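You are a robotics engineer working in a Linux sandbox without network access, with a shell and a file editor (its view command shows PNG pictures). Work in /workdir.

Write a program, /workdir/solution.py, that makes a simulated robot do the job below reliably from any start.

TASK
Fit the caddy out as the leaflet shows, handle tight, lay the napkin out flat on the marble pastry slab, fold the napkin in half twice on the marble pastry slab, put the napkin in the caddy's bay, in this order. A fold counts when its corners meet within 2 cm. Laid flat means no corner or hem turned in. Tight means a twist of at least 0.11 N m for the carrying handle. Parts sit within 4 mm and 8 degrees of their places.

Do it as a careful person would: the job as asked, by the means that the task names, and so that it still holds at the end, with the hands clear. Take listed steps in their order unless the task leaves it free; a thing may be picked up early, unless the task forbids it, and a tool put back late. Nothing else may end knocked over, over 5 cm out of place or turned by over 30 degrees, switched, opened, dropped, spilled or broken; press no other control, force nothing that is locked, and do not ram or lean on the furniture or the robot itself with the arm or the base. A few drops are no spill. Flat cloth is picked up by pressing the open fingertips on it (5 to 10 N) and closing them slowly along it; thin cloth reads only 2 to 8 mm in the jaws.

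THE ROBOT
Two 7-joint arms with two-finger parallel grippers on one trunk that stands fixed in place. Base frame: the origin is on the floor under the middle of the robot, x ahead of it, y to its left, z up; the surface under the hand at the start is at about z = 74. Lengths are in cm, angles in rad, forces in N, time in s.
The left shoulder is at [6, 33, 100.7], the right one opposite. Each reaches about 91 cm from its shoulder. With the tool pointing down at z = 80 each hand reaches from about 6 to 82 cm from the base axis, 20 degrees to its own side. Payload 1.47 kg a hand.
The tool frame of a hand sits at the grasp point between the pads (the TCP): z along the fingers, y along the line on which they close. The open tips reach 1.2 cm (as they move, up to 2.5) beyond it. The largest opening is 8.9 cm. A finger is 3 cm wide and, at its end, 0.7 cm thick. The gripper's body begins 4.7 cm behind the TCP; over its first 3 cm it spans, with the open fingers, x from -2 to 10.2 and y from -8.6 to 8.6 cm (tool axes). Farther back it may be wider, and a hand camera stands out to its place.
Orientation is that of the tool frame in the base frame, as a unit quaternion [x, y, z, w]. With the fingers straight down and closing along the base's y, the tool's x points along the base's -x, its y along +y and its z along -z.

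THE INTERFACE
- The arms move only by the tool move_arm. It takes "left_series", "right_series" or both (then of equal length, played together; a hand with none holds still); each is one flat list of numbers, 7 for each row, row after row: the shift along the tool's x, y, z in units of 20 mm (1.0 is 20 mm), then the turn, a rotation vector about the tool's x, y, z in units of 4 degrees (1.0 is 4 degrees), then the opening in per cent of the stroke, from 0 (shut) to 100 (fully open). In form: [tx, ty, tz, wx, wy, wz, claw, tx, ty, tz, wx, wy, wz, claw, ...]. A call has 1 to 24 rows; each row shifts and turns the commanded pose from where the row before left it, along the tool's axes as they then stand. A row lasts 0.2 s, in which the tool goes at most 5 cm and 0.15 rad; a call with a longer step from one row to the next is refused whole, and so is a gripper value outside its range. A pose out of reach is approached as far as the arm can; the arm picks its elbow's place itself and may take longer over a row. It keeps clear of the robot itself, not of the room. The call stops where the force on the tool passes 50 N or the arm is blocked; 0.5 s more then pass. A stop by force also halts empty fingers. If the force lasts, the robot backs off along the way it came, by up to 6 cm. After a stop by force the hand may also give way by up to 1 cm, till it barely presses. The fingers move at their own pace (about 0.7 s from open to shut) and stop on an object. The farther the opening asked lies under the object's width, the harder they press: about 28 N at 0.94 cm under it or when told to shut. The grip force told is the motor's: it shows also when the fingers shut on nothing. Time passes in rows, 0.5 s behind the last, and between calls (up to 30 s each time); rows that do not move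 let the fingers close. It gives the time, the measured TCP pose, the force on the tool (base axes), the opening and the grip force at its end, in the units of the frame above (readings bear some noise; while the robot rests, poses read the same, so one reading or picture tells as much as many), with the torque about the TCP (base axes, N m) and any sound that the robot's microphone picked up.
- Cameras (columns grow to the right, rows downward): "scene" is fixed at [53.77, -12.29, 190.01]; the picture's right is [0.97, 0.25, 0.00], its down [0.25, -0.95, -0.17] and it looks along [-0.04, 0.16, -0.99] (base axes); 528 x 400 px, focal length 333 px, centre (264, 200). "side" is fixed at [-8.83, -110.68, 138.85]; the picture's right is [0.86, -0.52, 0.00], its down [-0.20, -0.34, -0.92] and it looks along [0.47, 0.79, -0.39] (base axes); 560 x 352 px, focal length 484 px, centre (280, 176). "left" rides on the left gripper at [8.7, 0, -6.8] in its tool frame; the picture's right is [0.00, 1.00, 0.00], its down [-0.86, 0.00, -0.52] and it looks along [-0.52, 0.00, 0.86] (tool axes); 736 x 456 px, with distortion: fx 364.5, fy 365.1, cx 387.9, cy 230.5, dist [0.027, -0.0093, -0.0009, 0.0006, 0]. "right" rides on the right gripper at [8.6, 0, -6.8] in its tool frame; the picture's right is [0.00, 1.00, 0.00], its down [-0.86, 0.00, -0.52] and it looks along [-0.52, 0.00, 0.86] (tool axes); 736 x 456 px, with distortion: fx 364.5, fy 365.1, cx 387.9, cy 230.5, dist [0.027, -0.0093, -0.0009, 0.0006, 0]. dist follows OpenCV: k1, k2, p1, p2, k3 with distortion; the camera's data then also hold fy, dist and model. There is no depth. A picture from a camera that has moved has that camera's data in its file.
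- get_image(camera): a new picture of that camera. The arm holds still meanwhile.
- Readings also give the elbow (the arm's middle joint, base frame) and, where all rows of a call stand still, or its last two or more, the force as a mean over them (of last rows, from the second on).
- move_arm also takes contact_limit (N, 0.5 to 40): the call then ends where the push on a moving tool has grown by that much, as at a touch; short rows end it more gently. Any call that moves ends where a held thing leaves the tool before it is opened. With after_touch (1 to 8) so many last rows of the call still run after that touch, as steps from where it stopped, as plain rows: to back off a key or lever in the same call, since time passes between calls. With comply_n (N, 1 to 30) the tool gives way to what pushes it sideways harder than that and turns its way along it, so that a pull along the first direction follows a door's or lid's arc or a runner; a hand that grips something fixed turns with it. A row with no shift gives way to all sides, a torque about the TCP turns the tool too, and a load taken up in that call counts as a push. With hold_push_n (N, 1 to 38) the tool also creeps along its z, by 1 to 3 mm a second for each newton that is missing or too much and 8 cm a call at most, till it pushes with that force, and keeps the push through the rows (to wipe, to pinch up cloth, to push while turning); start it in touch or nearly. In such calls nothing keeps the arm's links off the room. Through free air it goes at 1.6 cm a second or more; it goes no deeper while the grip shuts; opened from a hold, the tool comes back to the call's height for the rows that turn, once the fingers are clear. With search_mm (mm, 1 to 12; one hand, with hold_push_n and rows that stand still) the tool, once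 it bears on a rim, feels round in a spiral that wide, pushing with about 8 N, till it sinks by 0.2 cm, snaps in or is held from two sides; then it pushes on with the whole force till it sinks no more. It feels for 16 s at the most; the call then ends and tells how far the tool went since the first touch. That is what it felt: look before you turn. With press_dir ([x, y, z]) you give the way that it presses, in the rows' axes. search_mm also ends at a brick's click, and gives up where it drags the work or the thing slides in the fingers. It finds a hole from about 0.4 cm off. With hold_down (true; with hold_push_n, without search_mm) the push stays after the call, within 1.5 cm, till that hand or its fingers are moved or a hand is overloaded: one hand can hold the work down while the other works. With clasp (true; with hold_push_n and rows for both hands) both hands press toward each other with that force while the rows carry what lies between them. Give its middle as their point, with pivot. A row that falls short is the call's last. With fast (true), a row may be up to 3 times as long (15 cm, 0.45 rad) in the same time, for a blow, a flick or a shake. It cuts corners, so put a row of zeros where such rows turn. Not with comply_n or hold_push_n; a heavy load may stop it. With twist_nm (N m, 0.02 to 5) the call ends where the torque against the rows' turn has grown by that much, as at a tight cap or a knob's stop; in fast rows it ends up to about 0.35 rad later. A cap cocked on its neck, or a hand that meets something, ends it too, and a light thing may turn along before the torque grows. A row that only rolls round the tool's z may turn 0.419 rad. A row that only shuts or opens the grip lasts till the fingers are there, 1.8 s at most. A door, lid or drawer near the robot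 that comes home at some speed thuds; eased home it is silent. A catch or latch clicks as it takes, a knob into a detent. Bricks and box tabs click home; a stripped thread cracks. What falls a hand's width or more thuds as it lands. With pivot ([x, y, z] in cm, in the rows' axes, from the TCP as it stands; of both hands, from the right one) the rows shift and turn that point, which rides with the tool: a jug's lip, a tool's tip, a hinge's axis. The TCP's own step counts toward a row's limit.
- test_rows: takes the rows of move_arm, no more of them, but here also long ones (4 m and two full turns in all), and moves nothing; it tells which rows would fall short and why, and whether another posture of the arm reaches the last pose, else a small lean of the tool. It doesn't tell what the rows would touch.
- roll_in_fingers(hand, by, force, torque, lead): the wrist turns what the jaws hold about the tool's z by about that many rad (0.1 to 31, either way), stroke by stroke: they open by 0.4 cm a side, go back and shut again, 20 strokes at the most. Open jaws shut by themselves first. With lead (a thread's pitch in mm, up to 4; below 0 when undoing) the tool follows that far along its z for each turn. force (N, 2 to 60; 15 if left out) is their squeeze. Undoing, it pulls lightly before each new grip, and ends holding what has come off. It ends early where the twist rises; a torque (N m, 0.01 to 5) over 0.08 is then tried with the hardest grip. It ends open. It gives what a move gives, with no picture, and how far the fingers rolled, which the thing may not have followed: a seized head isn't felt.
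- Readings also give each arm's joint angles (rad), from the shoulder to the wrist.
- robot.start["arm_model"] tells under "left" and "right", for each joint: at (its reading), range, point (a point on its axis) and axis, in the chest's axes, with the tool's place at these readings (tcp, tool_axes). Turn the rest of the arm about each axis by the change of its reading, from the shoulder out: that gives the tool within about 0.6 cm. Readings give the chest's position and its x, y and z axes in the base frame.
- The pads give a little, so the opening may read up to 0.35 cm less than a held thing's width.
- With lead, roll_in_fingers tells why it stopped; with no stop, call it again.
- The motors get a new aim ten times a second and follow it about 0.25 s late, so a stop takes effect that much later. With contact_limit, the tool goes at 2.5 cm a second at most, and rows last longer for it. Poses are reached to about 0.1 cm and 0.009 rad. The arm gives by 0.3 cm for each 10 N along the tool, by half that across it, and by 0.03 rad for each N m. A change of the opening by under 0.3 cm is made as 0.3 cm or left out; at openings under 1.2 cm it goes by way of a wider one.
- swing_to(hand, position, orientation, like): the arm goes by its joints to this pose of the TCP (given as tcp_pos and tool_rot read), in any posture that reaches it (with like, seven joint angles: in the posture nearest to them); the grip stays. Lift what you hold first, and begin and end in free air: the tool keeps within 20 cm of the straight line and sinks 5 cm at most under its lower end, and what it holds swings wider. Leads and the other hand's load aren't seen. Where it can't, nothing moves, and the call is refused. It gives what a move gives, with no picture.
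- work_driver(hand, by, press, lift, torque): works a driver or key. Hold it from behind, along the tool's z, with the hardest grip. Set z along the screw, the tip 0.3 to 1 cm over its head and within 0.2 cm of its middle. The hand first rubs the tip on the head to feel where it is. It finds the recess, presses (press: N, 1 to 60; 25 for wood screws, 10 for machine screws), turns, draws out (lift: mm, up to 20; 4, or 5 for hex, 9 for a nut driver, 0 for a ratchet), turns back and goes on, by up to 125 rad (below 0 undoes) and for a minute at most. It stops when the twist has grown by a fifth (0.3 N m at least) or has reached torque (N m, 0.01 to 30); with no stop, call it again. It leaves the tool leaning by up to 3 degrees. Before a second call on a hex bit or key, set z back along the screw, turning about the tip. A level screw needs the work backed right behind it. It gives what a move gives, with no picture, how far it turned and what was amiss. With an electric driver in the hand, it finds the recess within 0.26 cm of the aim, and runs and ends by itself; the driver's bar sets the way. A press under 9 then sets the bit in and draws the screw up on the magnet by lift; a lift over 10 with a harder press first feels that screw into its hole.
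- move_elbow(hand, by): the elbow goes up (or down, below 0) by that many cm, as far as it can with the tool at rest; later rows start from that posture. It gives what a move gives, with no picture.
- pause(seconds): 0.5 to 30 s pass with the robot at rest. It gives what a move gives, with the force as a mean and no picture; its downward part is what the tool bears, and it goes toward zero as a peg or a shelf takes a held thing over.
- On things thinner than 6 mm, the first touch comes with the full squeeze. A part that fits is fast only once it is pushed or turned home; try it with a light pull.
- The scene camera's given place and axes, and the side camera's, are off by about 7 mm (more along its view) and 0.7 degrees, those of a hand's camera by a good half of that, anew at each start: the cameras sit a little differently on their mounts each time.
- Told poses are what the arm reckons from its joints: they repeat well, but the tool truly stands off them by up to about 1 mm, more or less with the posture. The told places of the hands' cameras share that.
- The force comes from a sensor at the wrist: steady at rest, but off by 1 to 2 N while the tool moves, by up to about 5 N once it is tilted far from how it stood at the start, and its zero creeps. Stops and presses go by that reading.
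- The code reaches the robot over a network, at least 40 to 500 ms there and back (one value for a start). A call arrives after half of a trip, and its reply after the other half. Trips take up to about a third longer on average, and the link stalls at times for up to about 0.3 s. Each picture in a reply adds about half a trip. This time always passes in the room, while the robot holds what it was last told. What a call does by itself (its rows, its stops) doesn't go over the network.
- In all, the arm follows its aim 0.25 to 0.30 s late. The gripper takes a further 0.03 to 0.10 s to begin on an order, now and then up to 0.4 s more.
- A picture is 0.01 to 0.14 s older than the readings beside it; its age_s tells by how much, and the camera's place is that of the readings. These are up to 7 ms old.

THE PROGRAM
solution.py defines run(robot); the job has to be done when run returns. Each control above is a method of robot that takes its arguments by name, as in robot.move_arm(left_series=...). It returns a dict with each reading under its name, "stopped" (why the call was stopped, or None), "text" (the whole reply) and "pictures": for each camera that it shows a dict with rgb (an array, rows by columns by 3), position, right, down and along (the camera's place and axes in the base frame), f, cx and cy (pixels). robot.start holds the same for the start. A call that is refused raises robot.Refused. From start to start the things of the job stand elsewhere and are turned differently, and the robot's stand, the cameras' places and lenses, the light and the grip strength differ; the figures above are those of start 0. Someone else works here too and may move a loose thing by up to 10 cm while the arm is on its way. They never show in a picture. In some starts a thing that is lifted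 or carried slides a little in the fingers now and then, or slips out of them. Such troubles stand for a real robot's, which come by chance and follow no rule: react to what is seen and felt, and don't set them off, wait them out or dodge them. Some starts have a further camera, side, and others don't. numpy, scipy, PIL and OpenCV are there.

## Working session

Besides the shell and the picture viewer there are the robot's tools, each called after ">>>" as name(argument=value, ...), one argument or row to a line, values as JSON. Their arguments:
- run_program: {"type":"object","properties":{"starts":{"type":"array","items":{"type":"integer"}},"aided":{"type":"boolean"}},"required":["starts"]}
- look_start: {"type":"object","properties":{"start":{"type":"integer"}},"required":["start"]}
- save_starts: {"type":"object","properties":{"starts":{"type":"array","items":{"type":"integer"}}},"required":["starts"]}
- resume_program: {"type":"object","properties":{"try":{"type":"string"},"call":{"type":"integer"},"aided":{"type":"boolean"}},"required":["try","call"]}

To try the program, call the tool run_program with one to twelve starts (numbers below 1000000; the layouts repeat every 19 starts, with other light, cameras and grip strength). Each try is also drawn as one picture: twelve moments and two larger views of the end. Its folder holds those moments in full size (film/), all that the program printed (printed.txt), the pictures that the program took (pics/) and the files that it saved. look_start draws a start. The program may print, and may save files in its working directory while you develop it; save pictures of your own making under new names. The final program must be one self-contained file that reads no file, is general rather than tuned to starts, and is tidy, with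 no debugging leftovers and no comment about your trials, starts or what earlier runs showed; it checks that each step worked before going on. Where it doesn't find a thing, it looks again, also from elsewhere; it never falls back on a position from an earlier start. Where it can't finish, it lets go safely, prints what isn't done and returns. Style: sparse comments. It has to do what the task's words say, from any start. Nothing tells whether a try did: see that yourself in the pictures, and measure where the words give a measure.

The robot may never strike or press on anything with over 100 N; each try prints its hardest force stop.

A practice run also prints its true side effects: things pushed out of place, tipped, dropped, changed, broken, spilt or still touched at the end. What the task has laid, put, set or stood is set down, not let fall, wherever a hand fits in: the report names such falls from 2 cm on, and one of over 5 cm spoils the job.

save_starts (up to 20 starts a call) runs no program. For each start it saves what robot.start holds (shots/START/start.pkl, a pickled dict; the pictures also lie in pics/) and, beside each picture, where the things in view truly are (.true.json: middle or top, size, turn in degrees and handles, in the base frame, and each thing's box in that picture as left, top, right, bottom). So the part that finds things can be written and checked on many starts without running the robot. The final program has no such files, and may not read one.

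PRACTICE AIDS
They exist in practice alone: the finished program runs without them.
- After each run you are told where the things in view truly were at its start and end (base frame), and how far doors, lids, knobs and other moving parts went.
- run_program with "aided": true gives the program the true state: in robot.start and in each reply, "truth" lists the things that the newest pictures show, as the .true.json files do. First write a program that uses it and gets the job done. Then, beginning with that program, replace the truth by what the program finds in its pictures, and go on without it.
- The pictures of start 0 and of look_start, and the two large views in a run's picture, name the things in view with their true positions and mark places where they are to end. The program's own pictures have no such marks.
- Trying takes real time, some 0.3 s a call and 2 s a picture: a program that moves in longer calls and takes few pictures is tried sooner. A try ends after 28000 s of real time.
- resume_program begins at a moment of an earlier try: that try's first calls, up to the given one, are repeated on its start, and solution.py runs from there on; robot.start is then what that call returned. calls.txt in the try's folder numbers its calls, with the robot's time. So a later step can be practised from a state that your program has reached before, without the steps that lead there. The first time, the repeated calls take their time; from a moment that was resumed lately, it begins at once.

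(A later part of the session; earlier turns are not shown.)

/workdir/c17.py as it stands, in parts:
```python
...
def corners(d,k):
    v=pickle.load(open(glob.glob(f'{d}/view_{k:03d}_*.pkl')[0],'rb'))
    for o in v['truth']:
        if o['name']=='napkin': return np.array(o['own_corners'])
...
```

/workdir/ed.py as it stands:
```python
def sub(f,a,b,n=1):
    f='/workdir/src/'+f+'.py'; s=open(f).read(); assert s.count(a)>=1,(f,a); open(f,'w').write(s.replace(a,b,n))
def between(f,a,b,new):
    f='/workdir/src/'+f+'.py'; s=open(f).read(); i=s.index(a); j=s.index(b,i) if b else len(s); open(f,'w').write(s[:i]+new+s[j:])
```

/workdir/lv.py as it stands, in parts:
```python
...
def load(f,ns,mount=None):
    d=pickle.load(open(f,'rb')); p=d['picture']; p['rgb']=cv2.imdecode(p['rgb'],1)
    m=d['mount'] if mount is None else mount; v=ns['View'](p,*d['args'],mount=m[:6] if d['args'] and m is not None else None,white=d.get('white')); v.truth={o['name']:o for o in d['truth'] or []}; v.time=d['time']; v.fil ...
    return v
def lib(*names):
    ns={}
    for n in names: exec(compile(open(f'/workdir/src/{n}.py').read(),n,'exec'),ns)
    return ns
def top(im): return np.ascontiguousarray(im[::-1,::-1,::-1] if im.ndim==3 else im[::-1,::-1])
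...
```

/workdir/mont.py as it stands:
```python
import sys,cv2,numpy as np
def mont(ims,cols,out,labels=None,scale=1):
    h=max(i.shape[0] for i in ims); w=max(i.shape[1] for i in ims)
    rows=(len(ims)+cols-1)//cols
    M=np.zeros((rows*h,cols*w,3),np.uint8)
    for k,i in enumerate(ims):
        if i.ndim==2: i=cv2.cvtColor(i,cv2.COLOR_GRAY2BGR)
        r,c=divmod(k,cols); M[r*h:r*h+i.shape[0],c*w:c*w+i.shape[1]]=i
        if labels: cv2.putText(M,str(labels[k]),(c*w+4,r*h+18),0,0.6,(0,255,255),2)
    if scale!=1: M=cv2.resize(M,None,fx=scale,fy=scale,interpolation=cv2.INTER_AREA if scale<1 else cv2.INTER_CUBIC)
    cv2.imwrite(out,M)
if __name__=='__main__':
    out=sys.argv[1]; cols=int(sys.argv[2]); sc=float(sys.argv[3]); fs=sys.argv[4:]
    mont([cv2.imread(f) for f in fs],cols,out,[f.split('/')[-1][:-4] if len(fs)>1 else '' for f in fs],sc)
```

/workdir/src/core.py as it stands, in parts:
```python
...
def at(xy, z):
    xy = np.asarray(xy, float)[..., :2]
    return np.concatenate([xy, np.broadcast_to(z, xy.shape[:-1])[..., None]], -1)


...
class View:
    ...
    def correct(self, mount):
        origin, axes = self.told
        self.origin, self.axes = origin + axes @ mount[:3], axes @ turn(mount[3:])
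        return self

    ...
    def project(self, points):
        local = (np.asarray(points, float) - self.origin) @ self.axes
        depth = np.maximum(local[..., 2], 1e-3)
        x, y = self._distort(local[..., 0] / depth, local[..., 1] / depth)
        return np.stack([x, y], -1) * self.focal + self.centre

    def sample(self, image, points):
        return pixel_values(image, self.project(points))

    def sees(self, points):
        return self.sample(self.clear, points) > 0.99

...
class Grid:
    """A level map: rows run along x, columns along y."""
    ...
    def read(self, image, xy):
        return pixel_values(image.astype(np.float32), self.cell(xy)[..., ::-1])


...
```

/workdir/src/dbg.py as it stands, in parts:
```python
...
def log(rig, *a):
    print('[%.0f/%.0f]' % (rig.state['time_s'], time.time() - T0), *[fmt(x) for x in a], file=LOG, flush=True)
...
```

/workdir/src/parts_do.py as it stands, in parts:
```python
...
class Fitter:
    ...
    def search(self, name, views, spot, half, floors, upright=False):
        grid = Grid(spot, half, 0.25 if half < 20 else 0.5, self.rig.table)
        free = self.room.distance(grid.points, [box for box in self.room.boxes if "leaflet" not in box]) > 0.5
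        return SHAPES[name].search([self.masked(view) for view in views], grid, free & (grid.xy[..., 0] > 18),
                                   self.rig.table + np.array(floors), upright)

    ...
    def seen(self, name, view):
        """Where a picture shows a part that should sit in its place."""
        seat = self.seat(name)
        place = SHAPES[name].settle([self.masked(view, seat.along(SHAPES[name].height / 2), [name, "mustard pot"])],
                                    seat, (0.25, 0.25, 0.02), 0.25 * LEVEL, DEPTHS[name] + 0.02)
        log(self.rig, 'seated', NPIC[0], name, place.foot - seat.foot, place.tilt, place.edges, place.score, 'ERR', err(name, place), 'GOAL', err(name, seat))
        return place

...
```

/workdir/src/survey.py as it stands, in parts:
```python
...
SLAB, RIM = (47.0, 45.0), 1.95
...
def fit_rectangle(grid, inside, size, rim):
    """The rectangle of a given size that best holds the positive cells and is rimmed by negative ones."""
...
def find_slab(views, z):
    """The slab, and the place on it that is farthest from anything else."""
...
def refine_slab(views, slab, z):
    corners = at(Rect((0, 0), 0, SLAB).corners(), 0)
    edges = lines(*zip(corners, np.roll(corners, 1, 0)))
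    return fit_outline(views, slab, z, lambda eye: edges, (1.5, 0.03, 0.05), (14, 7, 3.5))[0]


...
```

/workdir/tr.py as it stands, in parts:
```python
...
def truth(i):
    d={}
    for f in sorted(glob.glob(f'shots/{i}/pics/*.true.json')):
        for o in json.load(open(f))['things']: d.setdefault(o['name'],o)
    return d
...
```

View /tmp/a.png

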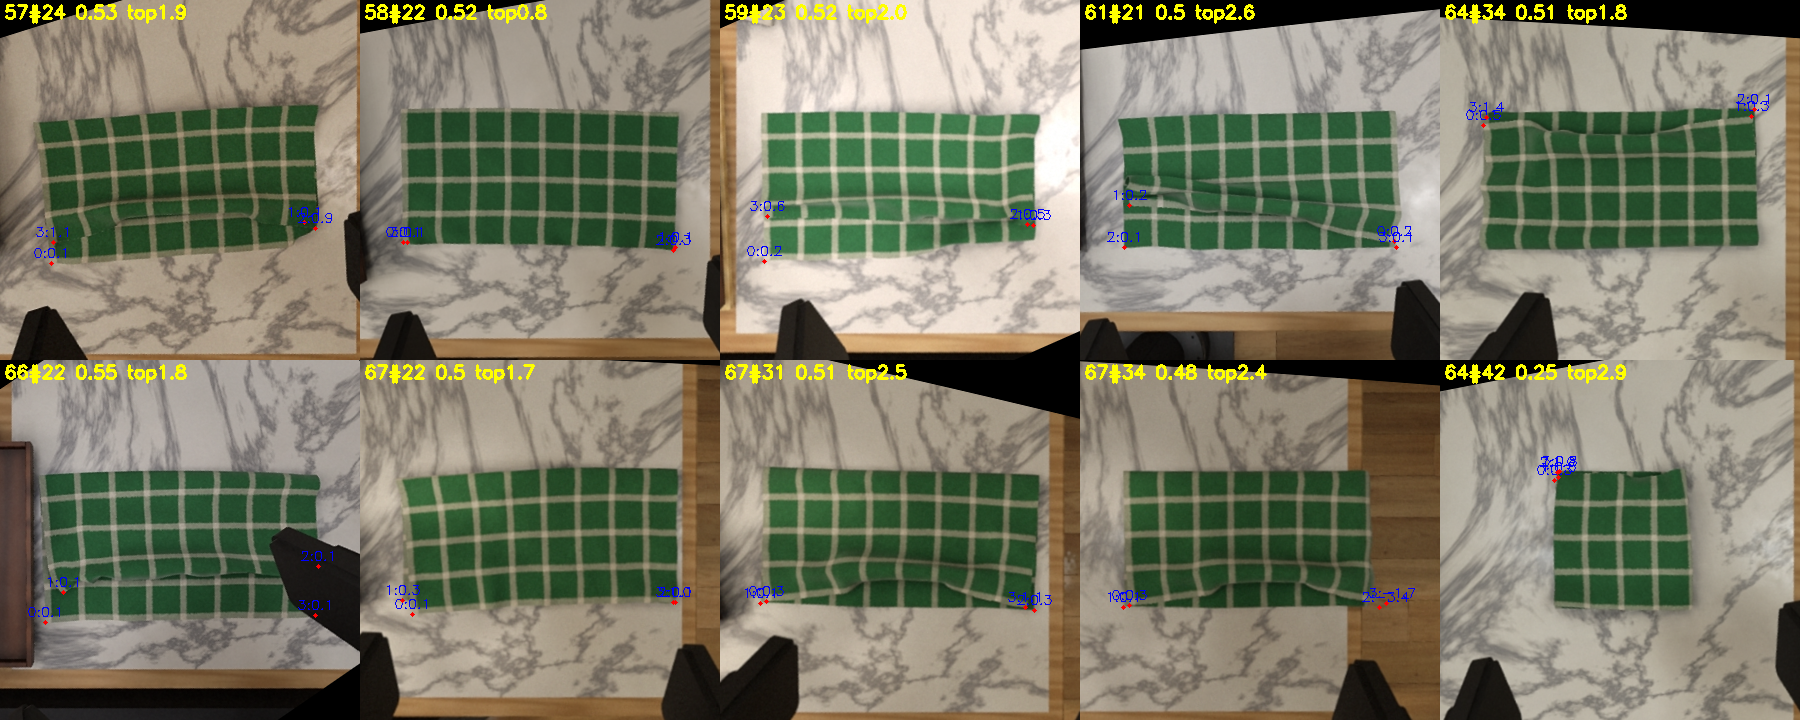

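```bash
cd /workdir; sed -n '/LOOK 32/,/LOOK 35/p' runs/061_start67/log.txt | cut -c1-330; echo; sed -n '/LOOK 22/,$p' runs/061_start58/log.txt | cut -c1-330;  echo; sed -n '/LOOK 36/,/LOOK 47/p' runs/061_start64/log.txt | cut -c1-330; echo; grep -h "RELEASED.* hem .*3.4" runs/061_start*/log.txt | awk '{print $5,$13,$14,$15,$16,$17,$18}' | paste - -
```

```text
[451/1200] LOOK 32 open 0.52 top 76.4 gaps [0.8, 1.4, 31.8, 32.6, 32.8, 33.6] z [0.3, 0.1, 0.3, 1.1] local [[0.2, 16.0], [0.0, 16.8], [-0.4, -16.9], [0.1, -15.8]] area 0.5 size [32.94, 16.45] edges [33.07, 16.59, 32.76, 16.33] dents [0.3, 0.1, 1.0, 0.1] cut 0 hems [[16, 1.5], [33, 1.5], [16, 2.0], [33, 2.0]]
[451/1200] STAGE 1 1 0.69
[451/1200] GAP 32 1 1.37 place [39.01, -49.73] out [-0.72, -0.69] spines [[1.0, -0.01]] q [[-0.2, -0.5, 1.1], [0.3, 0.5, 0.3]]
[451/1200] GAP 32 1 0.85 place [39.44, -16.97] out [-0.7, 0.72] spines [[1.0, -0.01]] q [[0.4, -0.1, 0.1], [-0.4, -0.3, 0.3]]
[451/1200] jut -5.52 -0.01
[451/1201] LAY slide [47.27, -44.11] -1 0.0 sense 1 ['right'] to [-2.48, -20.79] 0 lean [0.01] [0.01] best [0, 'slide'] tag [2.0, 4.0, False, 0.0] cpu 0.01 tests [1, 1]
[472/1240] LOOK 34 open 0.48 top 76.4 gaps [0.8, 2.0, 30.7, 31.5, 31.5, 32.3] z [0.3, 0.1, -3.4, -1.7] local [[-0.1, 15.3], [-0.3, 16.1], [0.0, -15.2], [0.4, -16.1]] area 0.44 size [29.01, 16.5] edges [29.34, 16.57, 28.71, 16.39] dents [0.3, 0.1, 0.9, 0.2] cut 0 hems [[16, 1.5], [29, 1.5], [18, 2.0], [29, 2.0]]
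[472/1240] STAGE 0 0 []
[472/1245] LAY tip [52.64, -28.14] 47 0.0 sense 1 ['right'] to [27.03, -4.33] -15 lean [0.01] [0.0] best [3, 'tip'] tag [6.5, 4.6, False, 0.0] cpu 3.25 tests [1, 1]
[488/1284] widths [0.19]
[490/1293] widths [0.19]
[499/1345] widths [0.19]
[507/1366] LOOK 35 open 0.41 top 77.8 gaps [2.2, 18.6, 19.6, 20.4, 31.1, 32.9] z [0.1, 0.1, 0.1, 0.6] area 0.4 size [30.17, 15.16] edges [25.35, 14.63, 33.32, 17.37] dents [0.1, 16.4, 17.6, 2.8, 5.5, 1.8, 1.0, 17.6, 16.4, 2.0, 1.8, 5.5] cut 0 hems [[16, 0.0], [24, 0.0]]

[359/972] LOOK 22 open 0.52 top 74.8 gaps [0.5, 0.5, 32.5, 32.8, 33.0, 33.3] z [0.1, 0.1, 0.3, 0.1] local [[0.2, 16.7], [0.0, -16.6], [-0.4, -16.3], [0.1, 16.2]] area 0.5 size [33.18, 16.31] edges [33.51, 16.31, 32.87, 16.35] dents [0.2, 0.4, 0.3, 0.2] cut 0 hems [[33, 2.0], [16, 2.0], [17, 2.0], [34, 2.0]]
[359/972] STAGE 1 0 0.51
[359/972] GAP 22 1 0.54 place [37.25, -42.27] out [-0.72, -0.69] spines [[1.0, -0.01]] q [[0.0, 0.3, 0.1], [0.5, 0.0, 0.3]]
[359/972] GAP 22 1 0.51 place [37.84, -9.4] out [-0.7, 0.71] spines [[1.0, -0.01]] q [[0.1, 0.0, 0.1], [-0.4, 0.1, 0.1]]
[359/972] jut -6.65 -0.02
[359/974] LAY slide [45.53, -36.31] -1 0.0 sense 1 ['right'] to [-4.09, -20.8] 0 lean [0.01] [0.01] best [0, 'slide'] tag [2.0, 4.0, False, 0.0] cpu 0.01 tests [1, 1]
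[384/1034] LOOK 24 open 0.52 top 74.8 gaps [0.5, 1.3, 32.5, 32.8, 33.0, 33.3] z [0.1, -1.5, -0.3, 0.1] local [[0.1, 16.7], [0.2, -16.3], [-0.2, -16.6], [-0.0, 16.2]] area 0.49 size [32.5, 16.26] edges [32.46, 16.29, 32.59, 16.21] dents [0.7, 0.4, 0.2, 0.2] cut 0 hems [[33, 2.0], [16, 2.0], [16, 2.0], [33, 2.0]]
[384/1034] STAGE 1 1 -1.96
[384/1034] jut 1.98 -0.01
[384/1035] LAY fold [45.53, -49.46] -91 0.0 sense -1 ['right'] to [-3.71, 4.68] 89 lean [1.2] [0.6] best [0, 'fold'] tag [1.48, 5.5, -0.36, 1.2] cpu 0.01 tests [1]
[393/1051] side True 0.02 [5.4, -0.2, -0.9]
[396/1065] widths [1.36]
[398/1077] widths [1.33]
[405/1119] widths [0.2]
[409/1136] RELEASED 25 fold -1 1.48 [[-0.3, 8.3, 0.1], [-0.0, 8.1, 0.1], [1.0, 7.9, 1.4], [1.6, 8.0, 0.4]]
[414/1142] LOOK 26 open 0.27 top 76.0 gaps [0.4, 1.2, 1.6, 1.7, 1.9, 1.9] z [0.1, 1.4, 0.4, 0.1] local [[0.6, -0.0], [-0.4, 0.2], [-1.0, 0.1], [0.9, -0.2]] area 0.25 size [16.85, 16.24] edges [16.83, 16.1, 16.83, 16.38] dents [0.1, 0.2, 0.3, 0.4] cut 0 hems [[17, 1.5], [17, 1.5], [16, 2.0], [17, 2.0]]
[414/1142] STAGE 2 0 0.53
[414/1142] GAP 26 2 1.95 place [37.7, -16.6] out [-0.71, 0.71] spines [[1.0, -0.01], [-0.01, -1.0]] q [[-0.1, -0.1, 0.4], [-0.7, -0.2, 1.4], [-1.7, -0.0, 0.1], [-2.0, 0.2, 0.1]]
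[414/1143] LAY stroke [41.94, -20.85] 135 0.0 sense 1 ['right'] to [-7.58, 3.66] 135 lean [0.02] [0.02] best [0, 'stroke'] tag [6.0, 5.8, True, -0.02] cpu 0.02 tests [1]
[431/1185] LOOK 27 open 0.27 top 75.9 gaps [0.3, 0.9, 1.5, 1.7, 1.7, 1.9] z [0.1, 1.1, 0.4, 0.1] local [[0.7, -0.0], [-0.5, 0.2], [-1.1, 0.1], [0.9, -0.2]] area 0.25 size [16.25, 16.85] edges [16.48, 16.79, 16.11, 16.85] dents [0.4, 0.1, 0.2, 0.3] cut 0 hems [[17, 1.5], [17, 1.5], [16, 2.0], [17, 2.0]]
[431/1185] STAGE 2 1 0.55
[431/1185] GAP 27 2 1.95 place [37.64, -16.47] out [-0.7, 0.71] spines [[1.0, -0.01], [-0.01, -1.0]] q [[0.1, 0.0, 0.4], [-0.5, -0.1, 1.1], [-1.6, 0.1, 0.1], [-1.8, 0.3, 0.1]]
[431/1185] jut -16.15 -0.0
[431/1190] LAY slide [45.69, -26.83] 0 0.0 sense 1 ['right'] to [-3.83, -20.82] 0 lean [0.01] [0.01] best [0, 'slide'] tag [2.0, 4.0, False, 0.0] cpu 0.02 tests [1, 1, 1]
[456/1267] LOOK 28 open 0.26 top 75.3 gaps [0.4, 0.9, 1.5, 1.7, 1.8, 2.0] z [0.1, 1.1, 0.4, 0.1] local [[0.6, -0.0], [-0.5, 0.2], [-1.1, 0.1], [0.9, -0.2]] area 0.24 size [16.01, 16.14] edges [15.9, 16.56, 16.07, 15.58] dents [0.3, 0.3, 0.6, 0.1] cut 0 hems [[16, 2.0], [16, 2.0], [16, 2.0], [16, 2.0]]
[456/1267] STAGE 2 2 -1.78
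[467/1280] caddy [0.9, 0.97] [[45.24, 9.56], 99.53] {'centre': [45.3, 9.7, 75.9], 'yaw': 100.0, 'tilt': 0, 'foot_top_z': [75.0, 76.8]}
[467/1280] jut 2.14 0.03
[467/1282] LAY stow [46.14, -49.48] -88 0.0 sense -1 ['right'] to [-2.54, 40.91] 100 lean [1.2] [0.38] best [2, 'stow'] tag [1.64, 5.5, -0.36, 1.2] cpu 0.08 tests [1, 1]
[480/1301] side True -0.13 [5.8, -0.2, -0.1]
[483/1320] widths [1.43]
[486/1345] widths [0.41]
[498/1414] widths [0.41]
[514/1456] LOOK 31 open 0.26 top 77.4 gaps [0.2, 0.8, 0.9, 1.4, 1.5, 1.6] z [2.6, 1.6, 1.7, 2.5] local [[-0.2, -0.1], [0.7, 0.6], [-0.4, -0.3], [-0.1, -0.2]] area 0.23 size [15.38, 15.68] edges [15.19, 15.56, 15.55, 15.78] dents [0.0, 0.0, 0.1, 0.2] cut 0 hems [[16, 2.0], [16, 2.0], [15, 2.0], [16, 2.0]]
[514/1456] STAGE 2 3 1.11
[514/1456] GAP 31 2 1.57 place [43.69, 2.1] out [-0.46, -0.89] spines [[0.98, 0.2], [-0.2, 0.98]] q [[0.6, 0.7, 2.5], [0.8, 0.8, 2.6], [0.6, 1.0, 1.7], [1.4, -0.2, 1.6]]

[651/2007] LOOK 36 open 0.51 top 75.8 gaps [0.9, 1.2, 32.6, 32.8, 32.9, 33.1] z [0.4, 0.3, 0.1, 1.1] local [[0.5, -16.5], [0.4, 16.3], [-0.4, 16.6], [-0.5, -16.3]] area 0.51 size [16.62, 33.19] edges [16.61, 32.89, 16.64, 33.44] dents [0.1, 0.3, 0.1, 0.3] cut 0 hems [[34, 2.0], [17, 1.0], [17, 1.0]]
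[651/2007] STAGE 1 1 0.44
[651/2007] GAP 36 1 1.24 place [56.79, -10.27] out [0.71, 0.71] spines [[-1.0, -0.02]] q [[-0.1, 0.1, 1.1], [-1.1, 0.3, 0.4]]
[651/2007] GAP 36 1 0.88 place [57.28, -43.16] out [0.72, -0.7] spines [[-1.0, -0.02]] q [[-0.1, -0.1, 0.1], [-0.4, -0.9, 0.3]]
[651/2007] jut -5.71 0.02
[651/2009] LAY slide [48.88, -37.13] 1 0.0 sense 1 ['right'] to [-0.63, -20.8] 0 lean [0.01] [0.01] best [0, 'slide'] tag [2.0, 4.0, False, 0.0] cpu 0.01 tests [1, 1]
[676/2061] LOOK 38 open 0.5 top 75.8 gaps [0.9, 1.2, 32.8, 32.9, 33.0, 33.1] z [0.4, -0.3, -1.0, 1.1] local [[0.4, -16.6], [0.4, 16.4], [-0.2, 16.5], [-0.6, -16.3]] area 0.5 size [16.43, 32.67] edges [16.37, 32.17, 16.51, 33.24] dents [0.2, 0.5, 0.1, 0.3] cut 0 hems [[34, 2.0], [17, 1.0], [16, 1.0]]
[676/2061] STAGE 1 2 -1.67
[676/2061] jut 1.8 0.01
[676/2064] LAY slide [49.04, -44.64] 0 0.0 sense 1 ['right'] to [-0.53, -20.8] 0 lean [0.01] [0.01] best [0, 'slide'] tag [2.0, 4.0, False, 0.0] cpu 0.01 tests [1, 1]
[699/2112] LOOK 40 open 0.5 top 75.8 gaps [0.9, 1.2, 32.7, 32.8, 32.9, 32.9] z [0.4, -0.7, -1.3, 1.1] local [[0.5, -16.5], [0.4, 16.4], [-0.3, 16.3], [-0.5, -16.3]] area 0.5 size [16.43, 32.34] edges [16.36, 31.76, 16.55, 33.12] dents [0.2, 0.4, 0.1, 0.3] cut 0 hems [[34, 2.0], [17, 1.0], [16, 1.0]]
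[699/2112] STAGE 1 3 -1.26
[699/2112] jut 2.24 0.01
[699/2114] LAY fold [49.28, -49.34] -89 0.0 sense -1 ['right'] to [-0.68, 4.17] 91 lean [1.2] [0.6] best [0, 'fold'] tag [1.74, 5.5, -0.36, 1.2] cpu 0.01 tests [1]
[708/2130] side True 0.08 [1.5, -0.7, -2.2]
[711/2143] widths [0.24]
[713/2158] widths [0.24]
[719/2200] widths [0.24]
[724/2226] RELEASED 41 fold -1 1.74 [[0.2, -8.4, 0.8], [0.3, -7.6, 0.5], [0.4, -8.2, 1.0], [0.8, -7.3, 0.3]]
[729/2238] LOOK 42 open 0.25 top 76.9 gaps [0.3, 0.6, 0.8, 0.9, 1.2, 1.3] z [0.3, 0.5, 1.0, 0.8] local [[-0.4, -0.6], [0.1, -0.3], [0.0, 0.3], [0.2, 0.5]] area 0.25 size [16.61, 16.42] edges [16.68, 15.77, 16.52, 16.91] dents [0.6, 0.1, 0.4, 0.3] cut 0 hems [[17, 2.0], [17, 2.0], [17, 2.0], [16, 2.0]]
[729/2238] STAGE 2 0 0.61
[729/2238] GAP 42 2 1.35 place [57.27, -17.66] out [0.71, 0.7] spines [[-1.0, -0.02], [0.01, -1.0]] q [[-0.2, -0.3, 1.0], [0.0, -0.5, 0.8], [-0.8, -0.4, 0.5], [-1.1, 0.1, 0.3]]
[729/2238] jut -15.02 -0.01
[729/2249] LAY slide [48.95, -27.9] 0 0.0 sense 1 ['right'] to [-0.7, -20.88] 0 lean [0.01] [0.01] best [0, 'slide'] tag [2.0, 4.0, False, 0.0] cpu 0.02 tests [1, 1, 1]
[753/2322] LOOK 43 open 0.25 top 77.0 gaps [0.4, 0.6, 0.7, 0.9, 1.1, 1.3] z [0.3, 0.5, 1.0, 0.8] local [[-0.3, -0.5], [0.2, -0.3], [-0.0, 0.3], [0.2, 0.5]] area 0.24 size [15.9, 16.42] edges [15.26, 16.72, 16.49, 16.14] dents [0.1, 0.4, 0.4, 0.4] cut 0 hems [[16, 2.0], [16, 2.0], [17, 2.0], [15, 2.0]]
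[753/2322] STAGE 2 1 -1.46
[763/2339] caddy [0.87, 0.99] [[47.29, 14.37], -83.43] {'centre': [47.2, 14.4, 75.9], 'yaw': -84.0, 'tilt': 0, 'foot_top_z': [75.0, 76.8]}
[763/2339] jut 2.31 0.0
[763/2346] LAY stow [48.93, -49.42] -90 0.0 sense -1 ['right'] to [-5.87, 44.68] 97 lean [1.2] [0.33] best [2, 'stow'] tag [1.81, 5.5, -0.36, 1.2] cpu 0.07 tests [1, 1]
[776/2357] side True -0.01 [1.4, 0.0, -1.9]
[780/2371] widths [0.31]
[782/2392] widths [0.29]
[792/2443]   ! right hand out of reach, approached as far as the arm can: row 7 (row 7: joint 1 at its end (1 is at the shoulder); short by 1.7 cm and 0.017 rad)
   HALTED ('a pose is out of reach',)
[792/2443] HALT a pose is out of reach
[810/2504] LOOK 47 open 0.15 top 82.2 gaps [0.5, 1.5, 4.5, 4.8, 5.9, 6.2] z [2.8, 1.6, 1.6, 2.7] local [[2.2, 1.1], [-1.5, -1.1], [-2.9, -1.6], [2.2, 1.6]] area 0.16 size [16.86, 10.54] edges [18.16, 10.35, 15.69, 11.0] dents [0.6, 1.2, 1.9, 0.3] cut 0 hems []

-1 [-0.6, 16.2, 1.3], [-0.5, -15.5, 1.7]]	-1 [-0.3, 16.6, 0.8], [0.5, -15.8, 1.3]]
1 [-1.3, 13.6, 2.6], [0.2, 13.4, 4.7]]	1 [-0.2, 15.5, 1.6], [-0.1, -15.8, 0.1]]
1 [0.1, -15.9, 0.1], [0.4, 16.1, 1.5]]	-1 [0.1, 17.3, 1.5], [2.2, -16.0, 0.7]]
-1 [1.4, 17.8, 0.7], [2.5, -15.8, 0.8]]	1 [-0.5, -18.2, 1.5], [0.2, 14.7, 0.1]]
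1 [-0.7, -18.2, 1.4], [0.4, 14.7, 0.1]]	1 [-1.6, 17.6, 2.0], [-1.5, -14.8, 1.2]]
1 [-1.8, -14.8, 1.2], [-0.7, 18.1, 0.5]]	-1 [-0.2, 16.4, 1.5], [0.2, -15.5, 0.1]]
-1 [0.2, -16.4, 0.1], [0.6, 16.6, 0.8]]	1 [-0.0, 17.1, 0.1], [0.2, -15.9, 0.2]]
1 [0.2, 17.1, 0.1], [0.3, -16.0, 0.2]]	1 [-2.1, -16.5, 0.1], [3.4, 14.9, 0.1]]
1 [-0.8, -16.4, 1.3], [-0.2, 15.8, 0.1]]	1 [-1.1, -16.4, 1.3], [-0.1, 16.3, 0.1]]
-1 [-1.9, -16.2, 0.1], [0.1, 17.1, 1.4]]	-1 [-1.4, -16.0, 0.1], [1.1, 17.4, 1.0]]
1 [-2.0, 16.9, 0.1], [-1.1, -16.2, 0.2]]	1 [-1.2, -15.9, 0.1], [-0.1, 15.7, 0.8]]
1 [-0.3, -16.6, 0.1], [0.2, 15.6, 0.5]]	1 [-0.2, -16.7, 0.1], [0.1, 15.8, 0.7]]
1 [-0.4, -16.9, 0.1], [-0.0, 16.3, 0.4]]	-1 [-4.6, -15.0, 2.6], [-3.6, 15.8, 0.2]]
-1 [1.0, 15.3, 4.5], [2.9, -16.1, 0.1]]	1 [0.1, -15.8, 1.5], [0.2, 16.6, 0.2]]
1 [0.3, 16.7, 0.1], [0.4, -16.4, 0.1]]	1 [-1.6, 15.5, 2.2], [-1.0, -15.8, 0.1]]
-1 [-5.8, -16.1, 1.8], [-5.1, 16.8, 0.4]]	-1 [-1.2, 16.4, 1.2], [0.4, -16.0, 0.3]]
1 [-1.4, -14.8, 2.6], [-0.8, 15.5, 0.1]]	1 [-1.3, -15.5, 2.6], [2.7, 14.8, 0.1]]
```

```bash
cd /workdir; grep -H survey runs/061_start*/log.txt runs/060_start*/log.txt runs/059_start*/log.txt | awk '{print $1,$3,$4,$5,$6}' | sed 's/runs.//; s/.log.txt:[^ ]*//' | column -c 200; sed -n 1,110p src/survey.py
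```

```text
# ---------------------------------------------------------------- the table

SLAB, RIM = (47.0, 45.0), 1.95
LEAFLET, LEAFLET_HEIGHT = (19.3, 42.0), 26.5


def greenness(rgb):
    logs = np.log(cv2.GaussianBlur(rgb.astype(np.float32), (0, 0), 0.8) + 6)
    return logs[..., 1] - np.maximum(logs[..., 0], logs[..., 2])


def fit_rectangle(grid, inside, size, rim):
    """The rectangle of a given size that best holds the positive cells and is rimmed by negative ones."""
    window = Grid((0, 0), np.ceil(norm(size) / 2 + rim), grid.step, 0)

    def best_at(angle):
        depth = Rect((0, 0), angle, size).margin(window.xy)
        inner, outer = depth > 0, (depth <= 0) & (depth > -rim)
        edge = inner & (depth < rim)
        kernel = inner / inner.sum() / 2 + edge / edge.sum() / 4 - outer / outer.sum() / 4
        score = cv2.filter2D(inside, -1, kernel.astype(np.float32), borderType=cv2.BORDER_CONSTANT)
        cell = np.unravel_index(np.argmax(score), score.shape)
        return float(score[cell]), angle, cell

    rough = max(best_at(angle) for angle in np.radians(np.arange(-90, 90, 4)))[1]
    score, angle, cell = max(best_at(rough + change) for change in np.radians(np.arange(-3, 4)))
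    return Rect(grid.place(cell), angle, size), score


def fit_outline(views, rect, z, edges, spread, reaches=(6, 3.5, 2.5)):
    """A level thing's place and height, fitted to edges(eye): points and directions in its own frame."""
    def moved(shift):
        return Rect(rect.centre + shift[:2], rect.angle + shift[2], rect.size)

    def curves(view, shift):
        points, ways = edges(at(moved(shift).local(view.origin), view.origin[2] - z))
        return (lambda shift: at(moved(shift).world(points), z + shift[3] + points[:, 2]),
                at(ways[:, :2] @ moved(shift).axes, ways[:, 2]))

    shift, share = fit_edges(views, curves, (spread[0], *spread), reaches)
    return moved(shift), z + shift[3], share


def lines(*ends, pitch=1.0):
    """Points along straight lines, and their directions."""
    parts = [np.linspace(a, b, int(norm(np.subtract(b, a)) / pitch) + 3)[1:-1] for a, b in ends]
    return np.concatenate(parts), np.concatenate([np.gradient(part, axis=0) / pitch for part in parts])


def find_slab(views, z):
    """The slab, and the place on it that is farthest from anything else."""
    grid = Grid((55, 0), (50, 80), 0.5, z)
    votes, weight = np.zeros(grid.shape, np.float32), np.zeros(grid.shape, np.float32)
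    cloth = np.zeros(grid.shape, bool)
    for view in views:
        rgb = view.sample(cv2.GaussianBlur(view.rgb, (0, 0), 0.4 + 0.8 * bool(view.hand)), grid.points) + 4.0
        seen, warmth = view.sees(grid.points), np.log(rgb[..., 0] / rgb[..., 2])
        bright = seen & (rgb[..., 1] > 0.55 * np.percentile(rgb[..., 1][seen], 90))
        pale = warmth < np.percentile(warmth[bright], 10) + 0.3
        known = seen & (greenness(rgb) < 0.1)
        votes += known * np.where(pale & bright, 1, np.where(pale, -0.2, -1))
        weight += known
        cloth |= seen & ~known
    slab, score = fit_rectangle(grid, votes / np.maximum(weight, 1), SLAB, 1.5)
    bare = np.minimum(ndimage.distance_transform_edt(~ndimage.binary_opening(cloth)) * grid.step,
                      slab.margin(grid.xy)) - 0.1 * (grid.xy[..., 0] - slab.centre[0])
    return slab if score > 0.5 else None, grid.place(np.unravel_index(np.argmax(bare), grid.shape))


def refine_slab(views, slab, z):
    corners = at(Rect((0, 0), 0, SLAB).corners(), 0)
    edges = lines(*zip(corners, np.roll(corners, 1, 0)))
    return fit_outline(views, slab, z, lambda eye: edges, (1.5, 0.03, 0.05), (14, 7, 3.5))[0]


def marble_white(view, slab, z):
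    points = at(slab.world(lattice(*[np.arange(-20, 21)] * 2)), z)
    rgb = view.sample(view.soft, points)[view.sees(points)]
    rgb = rgb[rgb[:, 1] < 1.05 * rgb[:, 0]]
    return np.median(rgb[rgb[:, 1] >= np.percentile(rgb[:, 1], 60)], 0) if len(rgb) > 50 else None


def find_leaflet(views, slab, z):
    """The tent card: a white face that leans away from the robot."""
    depth, half = LEAFLET[0] / 2, LEAFLET[1] / 2

    def on_face(spots):
        return np.array([(depth * (up - 1), side, LEAFLET_HEIGHT * up) for side, up in spots])

    inside = on_face(lattice(np.linspace(1 - half, half - 1, 7), (0.04, 0.25, 0.5, 0.75, 0.96)))
    outside = np.concatenate([on_face(lattice((-half - 1.5, half + 1.5), np.linspace(0.04, 0.9, 6))),
                              lattice([-depth - 1.5], np.linspace(1 - half, half - 1, 10), [0])])
    pictures = []
    for view in views:
        known = view.clear.copy()
        cv2.fillConvexPoly(known, view.project(at(Rect(slab.centre, slab.angle, slab.size + 2).corners(), z))
                           .round().astype(np.int32), 0)
        pictures.append(np.dstack([view.paints["silver"] * known, known]))

    def best_of(angles, centres):
        found = []
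        for angle in angles:
            marks = 0
            for sign, spots in ((1, inside), (-1, outside)):
                points = at(centres[:, None] + Rect((0, 0), angle).world(spots), z + spots[:, 2])
                white, known = sum(view.sample(picture, points).sum(1) for view, picture in zip(views, pictures)).T
                marks = marks + sign * (white + 5 * (sign < 0)) / (known + 8)
            found.append((marks.max(), angle, *centres[marks.argmax()]))
        return max(found)
bash: column: command not found
```

```bash
cd /workdir; cat > sv.py <<'E'
import glob,re,ast,pickle,numpy as np,sys
for d in sorted(sum([glob.glob(f'runs/{r}_start*') for r in sys.argv[1:]],[])):
    for l in open(d+'/log.txt'):
        m=re.search(r'survey (\[.*?\]) (\S+) (\S+)',l)
        if m:
            T=[o for f in sorted(glob.glob(d+'/view_00[1-5]*')) for o in pickle.load(open(f,'rb'))['truth'] or [] if o['name']=='marble pastry slab'][0]
            e=np.array(ast.literal_eval(m[1]))-T['top'][:2]
            print(d[5:].replace('_start',':'),e.round(1),m[2],end=' | ')
E
python3 sv.py 061 060 059; cat lv.py; sed -n 110,170p src/survey.py
```

```text
059:22 [ 0.1 -1.6] -0.0 | 059:26 [-0.  0.] 0.0 | 059:37 [-0. -0.] -0.0 | 059:44 [0.  0.1] 0.0 | 059:57 [0.1 0.1] 0.0 | 059:58 [ 0.1 -0.1] 0.0 | 059:62 [ 0.1 -0. ] 0.0 | 059:66 [-0.1  0.2] -0.0 | 059:67 [ 0.1 -1.7] -0.0 | 059:69 [0.2 0. ] 0.0 | 059:72 [ 0.1 -0. ] 0.0 | 059:73 [0.  0.1] 0.0 | 060:22 [ 0.1 -1.7] 0.0 | 060:26 [0. 0.] 0.0 | 060:37 [0.1 0. ] 0.0 | 060:44 [0. 0.] 0.0 | 060:57 [0.1 0.1] 0.0 | 060:58 [0.1 0. ] 0.0 | 060:62 [0.1 0. ] -0.0 | 060:66 [-0.1  0.1] -0.0 | 060:67 [ 0.1 -1.7] -0.0 | 060:69 [0.1 0.1] 0.0 | 060:72 [ 0.1 -0.1] 0.0 | 060:73 [0.1 0.1] -0.0 | 061:57 [0.1 0. ] 0.0 | 061:58 [ 0. -0.] 0.0 | 061:59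 [-0.   0.1] -0.0 | 061:60 [ 0.1 -0.1] 0.0 | 061:61 [ 0.  -0.1] 0.0 | 061:62 [0.1 0. ] 0.0 | 061:63 [ 0.5 -0.7] -1.6 | 061:64 [0.1 0.1] -0.0 | 061:65 [0. 0.] -0.0 | 061:66 [0.  0.1] -0.0 | 061:67 [ 0.1 -1.7] -0.0 | 061:68 [0.1 0. ] 0.0 | import os,sys,pickle,glob,cv2,numpy as np
sys.path.insert(0,'/workdir/src')
from mont import mont
def load(f,ns,mount=None):
    d=pickle.load(open(f,'rb')); p=d['picture']; p['rgb']=cv2.imdecode(p['rgb'],1)
    m=d['mount'] if mount is None else mount; v=ns['View'](p,*d['args'],mount=m[:6] if d['args'] and m is not None else None,white=d.get('white')); v.truth={o['name']:o for o in d['truth'] or []}; v.time=d['time']; v.file=f; v.table=d['table']
    return v
def lib(*names):
    ns={}
    for n in names: exec(compile(open(f'/workdir/src/{n}.py').read(),n,'exec'),ns)
    return ns
def top(im): return np.ascontiguousarray(im[::-1,::-1,::-1] if im.ndim==3 else im[::-1,::-1])
def draw_cloth(c,v=None,crop=26,tips=True):
    im=c.rgb.copy(); im[~c.seen]//=2; g=c.grid
    P=lambda xy:tuple(int(round(t)) for t in g.cell(xy)[::-1])
    for p in c.outline: im[P(p)[1],P(p)[0]]=(255,255,0)
    for ce,a in c.checks: cv2.circle(im,P(ce),3,(255,255,255),-1)
    for h in c.hems: cv2.line(im,P(h.ends[0]),P(h.ends[1]),(255,0,255),2); cv2.circle(im,P(h.ends[0]),5,(0,0,255),[1,2,-1][int(2*h.corner[0])]); cv2.circle(im,P(h.ends[1]),5,(0,0,255),[1,2,-1][int(2*h.corner[1])])
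    if v is not None and 'napkin' in v.truth:
        for q in v.truth['napkin']['own_corners']: cv2.circle(im,P(q),3,(255,0,0),-1)
    x,y=P(c.centre); n=int(crop/g.step); im=cv2.copyMakeBorder(im,n,n,n,n,0)[y:y+2*n,x:x+2*n]
    im=top(im)
    if tips:
        for sc,p,o in c.tips()[:3]:
            q=P(p); q=(n-(q[0]-x),n-(q[1]-y)); cv2.putText(im,'%.1f'%sc,q,0,0.5,(255,0,0),2); cv2.circle(im,q,2,(255,0,0),-1)
    return im

    _, angle, *centre = best_of(np.arange(-0.6, 0.61, 0.15), lattice(np.arange(50, 105, 2), np.arange(-60, 70, 2)))
    score, angle, *centre = best_of(angle + np.arange(-0.12, 0.13, 0.03), centre + lattice(*[np.arange(-3, 3.1, 0.5)] * 2))
    a, b, c, d = on_face([(-half, 1), (-half, 0), (half, 0), (half, 1)])
    edges = lines((a, b), (b, c), (c, d))
    leaflet = fit_outline(views, Rect(centre, angle, LEAFLET), z, lambda eye: edges, (1.0, 0.03, 0.05), (8, 5, 3))[0]
    find_leaflet.info = score
    return leaflet if score > 0.25 else None


# Edges of an open finger's outline in the tool's axes: start, end and number of probes.
FINGER_EDGES = [((0.9, 4.471, 1.191), (-1.0, 4.471, 1.185), 24), ((-1.543, 4.471, 0.6), (-1.559, 4.471, -1.8), 24),
                ((1.503, 5.02, 1.091), (1.503, 4.72, 1.091), 8), ((1.503, 5.184, -0.1), (1.503, 5.184, 0.9), 16)]
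MOUNT_SPREAD = np.array([0.25, 0.25, 0.7, 0.0045, 0.0045, 0.0045])


def fit_mount(views):
    """A hand camera's offset on its mount, from where its pictures show the open fingers."""
    view, grey = views[-1], np.mean([view.rgb for view in views], (0, 3)).astype(np.float32)
    points = np.concatenate([np.linspace(a, b, count) for a, b, count in FINGER_EDGES])
    ways = np.concatenate([[np.subtract(b, a)] * count for a, b, count in FINGER_EDGES])
    points, ways = np.concatenate([points, points * (1, -1, 1)]), np.concatenate([ways, ways * (-1, 1, -1)])

    def outline(mount):
        view.correct(mount)
        first, second = (view.project(view.pose[0] + p @ view.pose[1].T) for p in (points, points + 0.01 * ways))
        return first, unit(second - first)[:, ::-1] * (-1, 1)

    soft = cv2.GaussianBlur(np.log(grey + 8), (0, 0), 2.5)
    shifts = lattice(*[np.arange(-60, 61, 3)] * 2)[:, None]
    found = []
    for depth in np.arange(-1.9, 2.0, 0.2):
        pixels, out = outline(np.array([0, 0, depth, 0, 0, 0]))
        step = pixel_values(soft, pixels + shifts + 4 * out) - pixel_values(soft, pixels + shifts - 4 * out)
        score = np.tanh(step).mean(1)
        found.append((score.max(), depth, pixels + shifts[score.argmax()], out))
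    _, depth, pixels, out = max(found, key=lambda item: item[0])
    x = np.array([0.1, 0.1, depth / MOUNT_SPREAD[2], 0, 0, 0, 0])
    for reach in (8, 4, 3):
        steps = np.arange(-reach, reach + 0.1, 0.25)
        profile = pixel_values(grey, pixels[:, None] + steps[:, None] * out[:, None])
        slope = ndimage.gaussian_filter1d(profile, 3, axis=1, order=1, mode="nearest")
        weight = np.maximum(slope - 0.5 * slope.max(1, keepdims=True), 0) + 1e-9
        edges = pixels + (weight @ steps / weight.sum(1))[:, None] * out
        usable = (pixels[:, 1] < grey.shape[0] - reach - 3) & (slope.max(1) > 0.7)

        def misfit(x):
            gaps = ((outline(x[:6] * MOUNT_SPREAD)[0] - edges) * out).sum(1) + 0.2 * x[6]
            return np.concatenate([gaps[usable], 0.3 * x])

        fit = least_squares(misfit, x, loss="soft_l1", f_scale=0.3)
        x = fit.x
        pixels, out = outline(x[:6] * MOUNT_SPREAD)
    return x[:6] * MOUNT_SPREAD if usable.mean() > 0.7 and np.median(abs(fit.fun)) < 0.4 else None
```

```bash
cd /workdir; cat > sv2.py <<'E'
from lv import *
import re,ast
ns=lib('core','survey'); globals().update(ns)
ims=[]
for d in sorted(sum([glob.glob(f'runs/{r}') for r in sys.argv[1:]],[])):
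    fs=sorted(glob.glob(d+'/view_*'))
    mounts={}
    for f in fs[9:40]:
        p=pickle.load(open(f,'rb'))
        if p['args'] and p['mount'] is not None: mounts[p['args'][0]]=p['mount']
    l=[l for l in open(d+'/log.txt') if 'survey' in l][0]; mounts={k:np.array(v) for k,v in ast.literal_eval(re.search(r"(\{'(left|right)': \[.*?\})",l)[1]).items()}|mounts
    views=[load(f,ns) for f in fs[:5]]
    T=[v.truth['marble pastry slab']['top'] for v in views if 'marble pastry slab' in v.truth][0]
    slab,bare=find_slab(views[:3],74.0)
    for v in views:
        if v.hand: v.correct(mounts[v.hand])
    r=refine_slab([v for v in views if v.hand],slab,74.0)
    print(d[5:].replace('_start',':'),(slab.centre-T[:2]).round(1),round(slab.angle,2),(r.centre-T[:2]).round(1),round(r.angle,3),end=' | ',flush=True)
    if len(sys.argv)<4:
        for v in views:
            im=v.rgb[:,:,::-1].copy(); cv2.polylines(im,[v.project(at(np.concatenate(np.linspace(r.corners(),np.roll(r.corners(),1,0),12).transpose(1,0,2)[::-1]),74)).astype(np.int32)],True,(0,0,255)); ims.append(cv2.resize(im,(736,456)))
if ims: mont(ims,5,'/tmp/a.png',None,0.5)
E
python3 sv2.py 061_start67 061_start63
```

```text
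061:63 [-0.5  0. ] -1.57 [ 0.5 -0.7] -1.594 | 061:67 [-0.5 -2. ] -0.02 [ 0.1 -1.7] -0.003 | 
```

View /tmp/a.png

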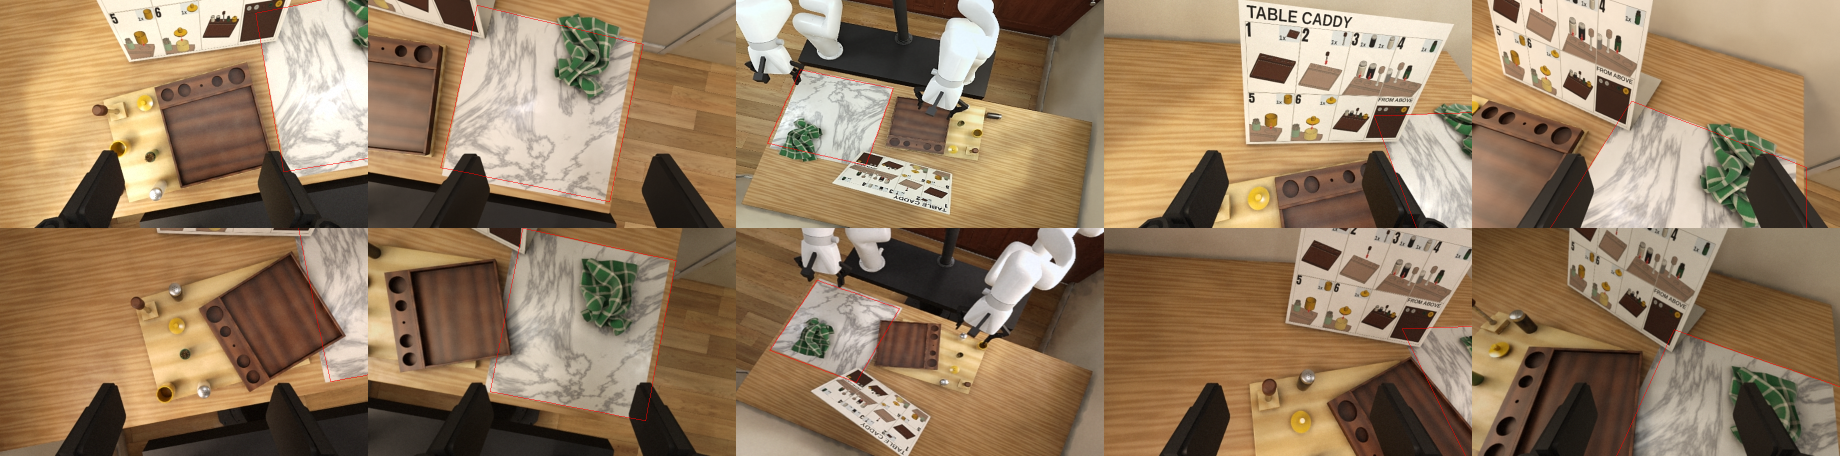

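```bash
cd /workdir; python3 - <<'E'
import sys; sys.path.insert(0,'/workdir')
from ed import *
f='survey'
sub(f,"def fit_rectangle(grid, inside, size, rim):","def fit_rectangle(grid, inside, size, rim, askew=90):")
sub(f,"np.arange(-90, 90, 4)","np.arange(-askew, askew, 4)")
sub(f,"np.where(pale & bright, 1, np.where(pale, -0.2, -1))","np.where(bright, np.where(pale, 1, -1), -0.2)")
sub(f,"votes / np.maximum(weight, 1), SLAB, 1.5)","votes / np.maximum(weight, 1), SLAB, 1.5, 40)")
sub(f,"(1.5, 0.03, 0.05), (14, 7, 3.5))[0]","(1.0, 0.03, 0.05), (9, 5, 3))[0]")
sub(f,"slab if score > 0.5 else None","slab if score > 0.45 else None")
sub(f,"    bare = np.minimum(ndimage","    find_slab.info = score\n    bare = np.minimum(ndimage")
s=open('sv2.py').read().replace("round(slab.angle,2),","round(slab.angle,2),round(find_slab.info,2),"); open('sv2.py','w').write(s)
E
grep -n "fit_rectangle" src/parts*.py; python3 sv2.py '061_start*' '060_start2*' '060_start3*' '060_start4*' '060_start7*' '060_start69' '011_start*'
```

```text
src/parts_see.py:33:    rect, score = fit_rectangle(grid, votes / np.maximum(sum(view.sample(view.clear, grid.points) for view in views), 1),
011:22 [-0.5 -3.5] 0.0 0.62 [-0. -3.] -0.002 | 011:24 [-2.  0.] -0.02 0.7 [-2.2 -0. ] -0.001 | 011:32 [0.  1.5] 0.0 0.56 [-0.   2.1] -0.002 | 011:36 [-1.  -0.5] 0.0 0.76 [ 0.1 -0. ] 0.004 | 011:44 [0.5 0.5] 0.02 0.72 [-0.1 -0.1] 0.001 | 011:45 [-0.5  0. ] 0.0 0.84 [-0.1  0.2] 0.002 | 011:56 [-0.5  0.5] 0.02 0.75 [0.  0.2] -0.002 | 011:63 [ 0.5 -0.5] -0.02 0.73 [0.1 0.1] -0.0 | 060:22 [-0.5 -3.5] 0.0 0.62 [-0.  -3.1] -0.002 | 060:26 [0. 1.] -0.02 0.71 [-0.  0.] 0.001 | 060:37 [-1.  0.] 0.0 0.76 [0.1 0. ] 0.0 | 060:44 [0.5 0.5] 0.0 0.73 [-0.1  0. ] 0.0 | 060:69 [ 1.5 -0.5] 0.02 0.69 [0.2 0.1] 0.002 | 060:72 [0. 0.] -0.02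 0.72 [ 0.2 -0.3] 0.004 | 060:73 [ 0.5 -1. ] 0.02 0.67 [0.1 0.1] -0.0 | 061:57 [-1.  0.] 0.0 0.65 [0.1 0. ] 0.001 | 061:58 [0. 0.] 0.02 0.7 [ 0. -0.] 0.001 | 061:59 [-0.5  3. ] -0.02 0.67 [-0.   2.5] -0.003 | 061:60 [ 0.  -0.5] 0.0 0.63 [ 0.1 -0.1] 0.001 | 061:61 [-0.5  1. ] 0.0 0.72 [ 0. -0.] 0.003 | 061:62 [ 0.5 -0.5] 0.02 0.74 [ 0.1 -0. ] 0.001 | 061:63 [ 0.5 -0.5] -0.02 0.73 [-0.   0.1] -0.0 | 061:64 [-0.5  0. ] 0.0 0.74 [0.1 0.1] -0.001 | 061:65 [-0.5  0. ] 0.02 0.8 [0.  0.1] 0.0 | 061:66 [-0.5 -1. ] 0.02 0.64 [-0.   0.2] -0.001 | 061:67 [-0.5 -2. ] -0.02 0.65 [ 0.2 -1.7] -0.002 | 061:68 [-1.  -1.5] -0.02 0.67 [0.2 0.1] 0.0 | 
```

```bash
cd /workdir; cat > sv3.py <<'E'
from lv import *
ns=lib('core','survey'); globals().update(ns)
ims=[]
for d in sys.argv[1:]:
    fs=sorted(glob.glob('runs/'+d+'/view_*')); views=[load(f,ns) for f in fs[:5]]
    T=[v.truth['marble pastry slab']['top'] for v in views if 'marble pastry slab' in v.truth][0]
    g=Grid(T,32,0.25,74.)
    for v in (views[1],views[2]):
        rgb=v.sample(v.soft,g.points); w=np.log(rgb[...,0]/rgb[...,2]); seen=v.sees(g.points)
        ims.append(top(np.clip(rgb*seen[...,None],0,255).astype(np.uint8)))
        w0=np.percentile(w[seen&(rgb[...,1]>100)],15)
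        ims.append(top(cv2.applyColorMap(np.clip((w-w0+0.1)*300,0,255).astype(np.uint8),cv2.COLORMAP_TURBO)[...,::-1]))
mont(ims,8,'/tmp/a.png',None,0.85)
E
python3 sv3.py 060_start22 011_start24 011_start32 061_start59 061_start67 061_start68
```

```text
/workdir/sv3.py:9: RuntimeWarning: invalid value encountered in divide
  rgb=v.sample(v.soft,g.points); w=np.log(rgb[...,0]/rgb[...,2]); seen=v.sees(g.points)
/workdir/sv3.py:12: RuntimeWarning: invalid value encountered in cast
  ims.append(top(cv2.applyColorMap(np.clip((w-w0+0.1)*300,0,255).astype(np.uint8),cv2.COLORMAP_TURBO)[...,::-1]))
```

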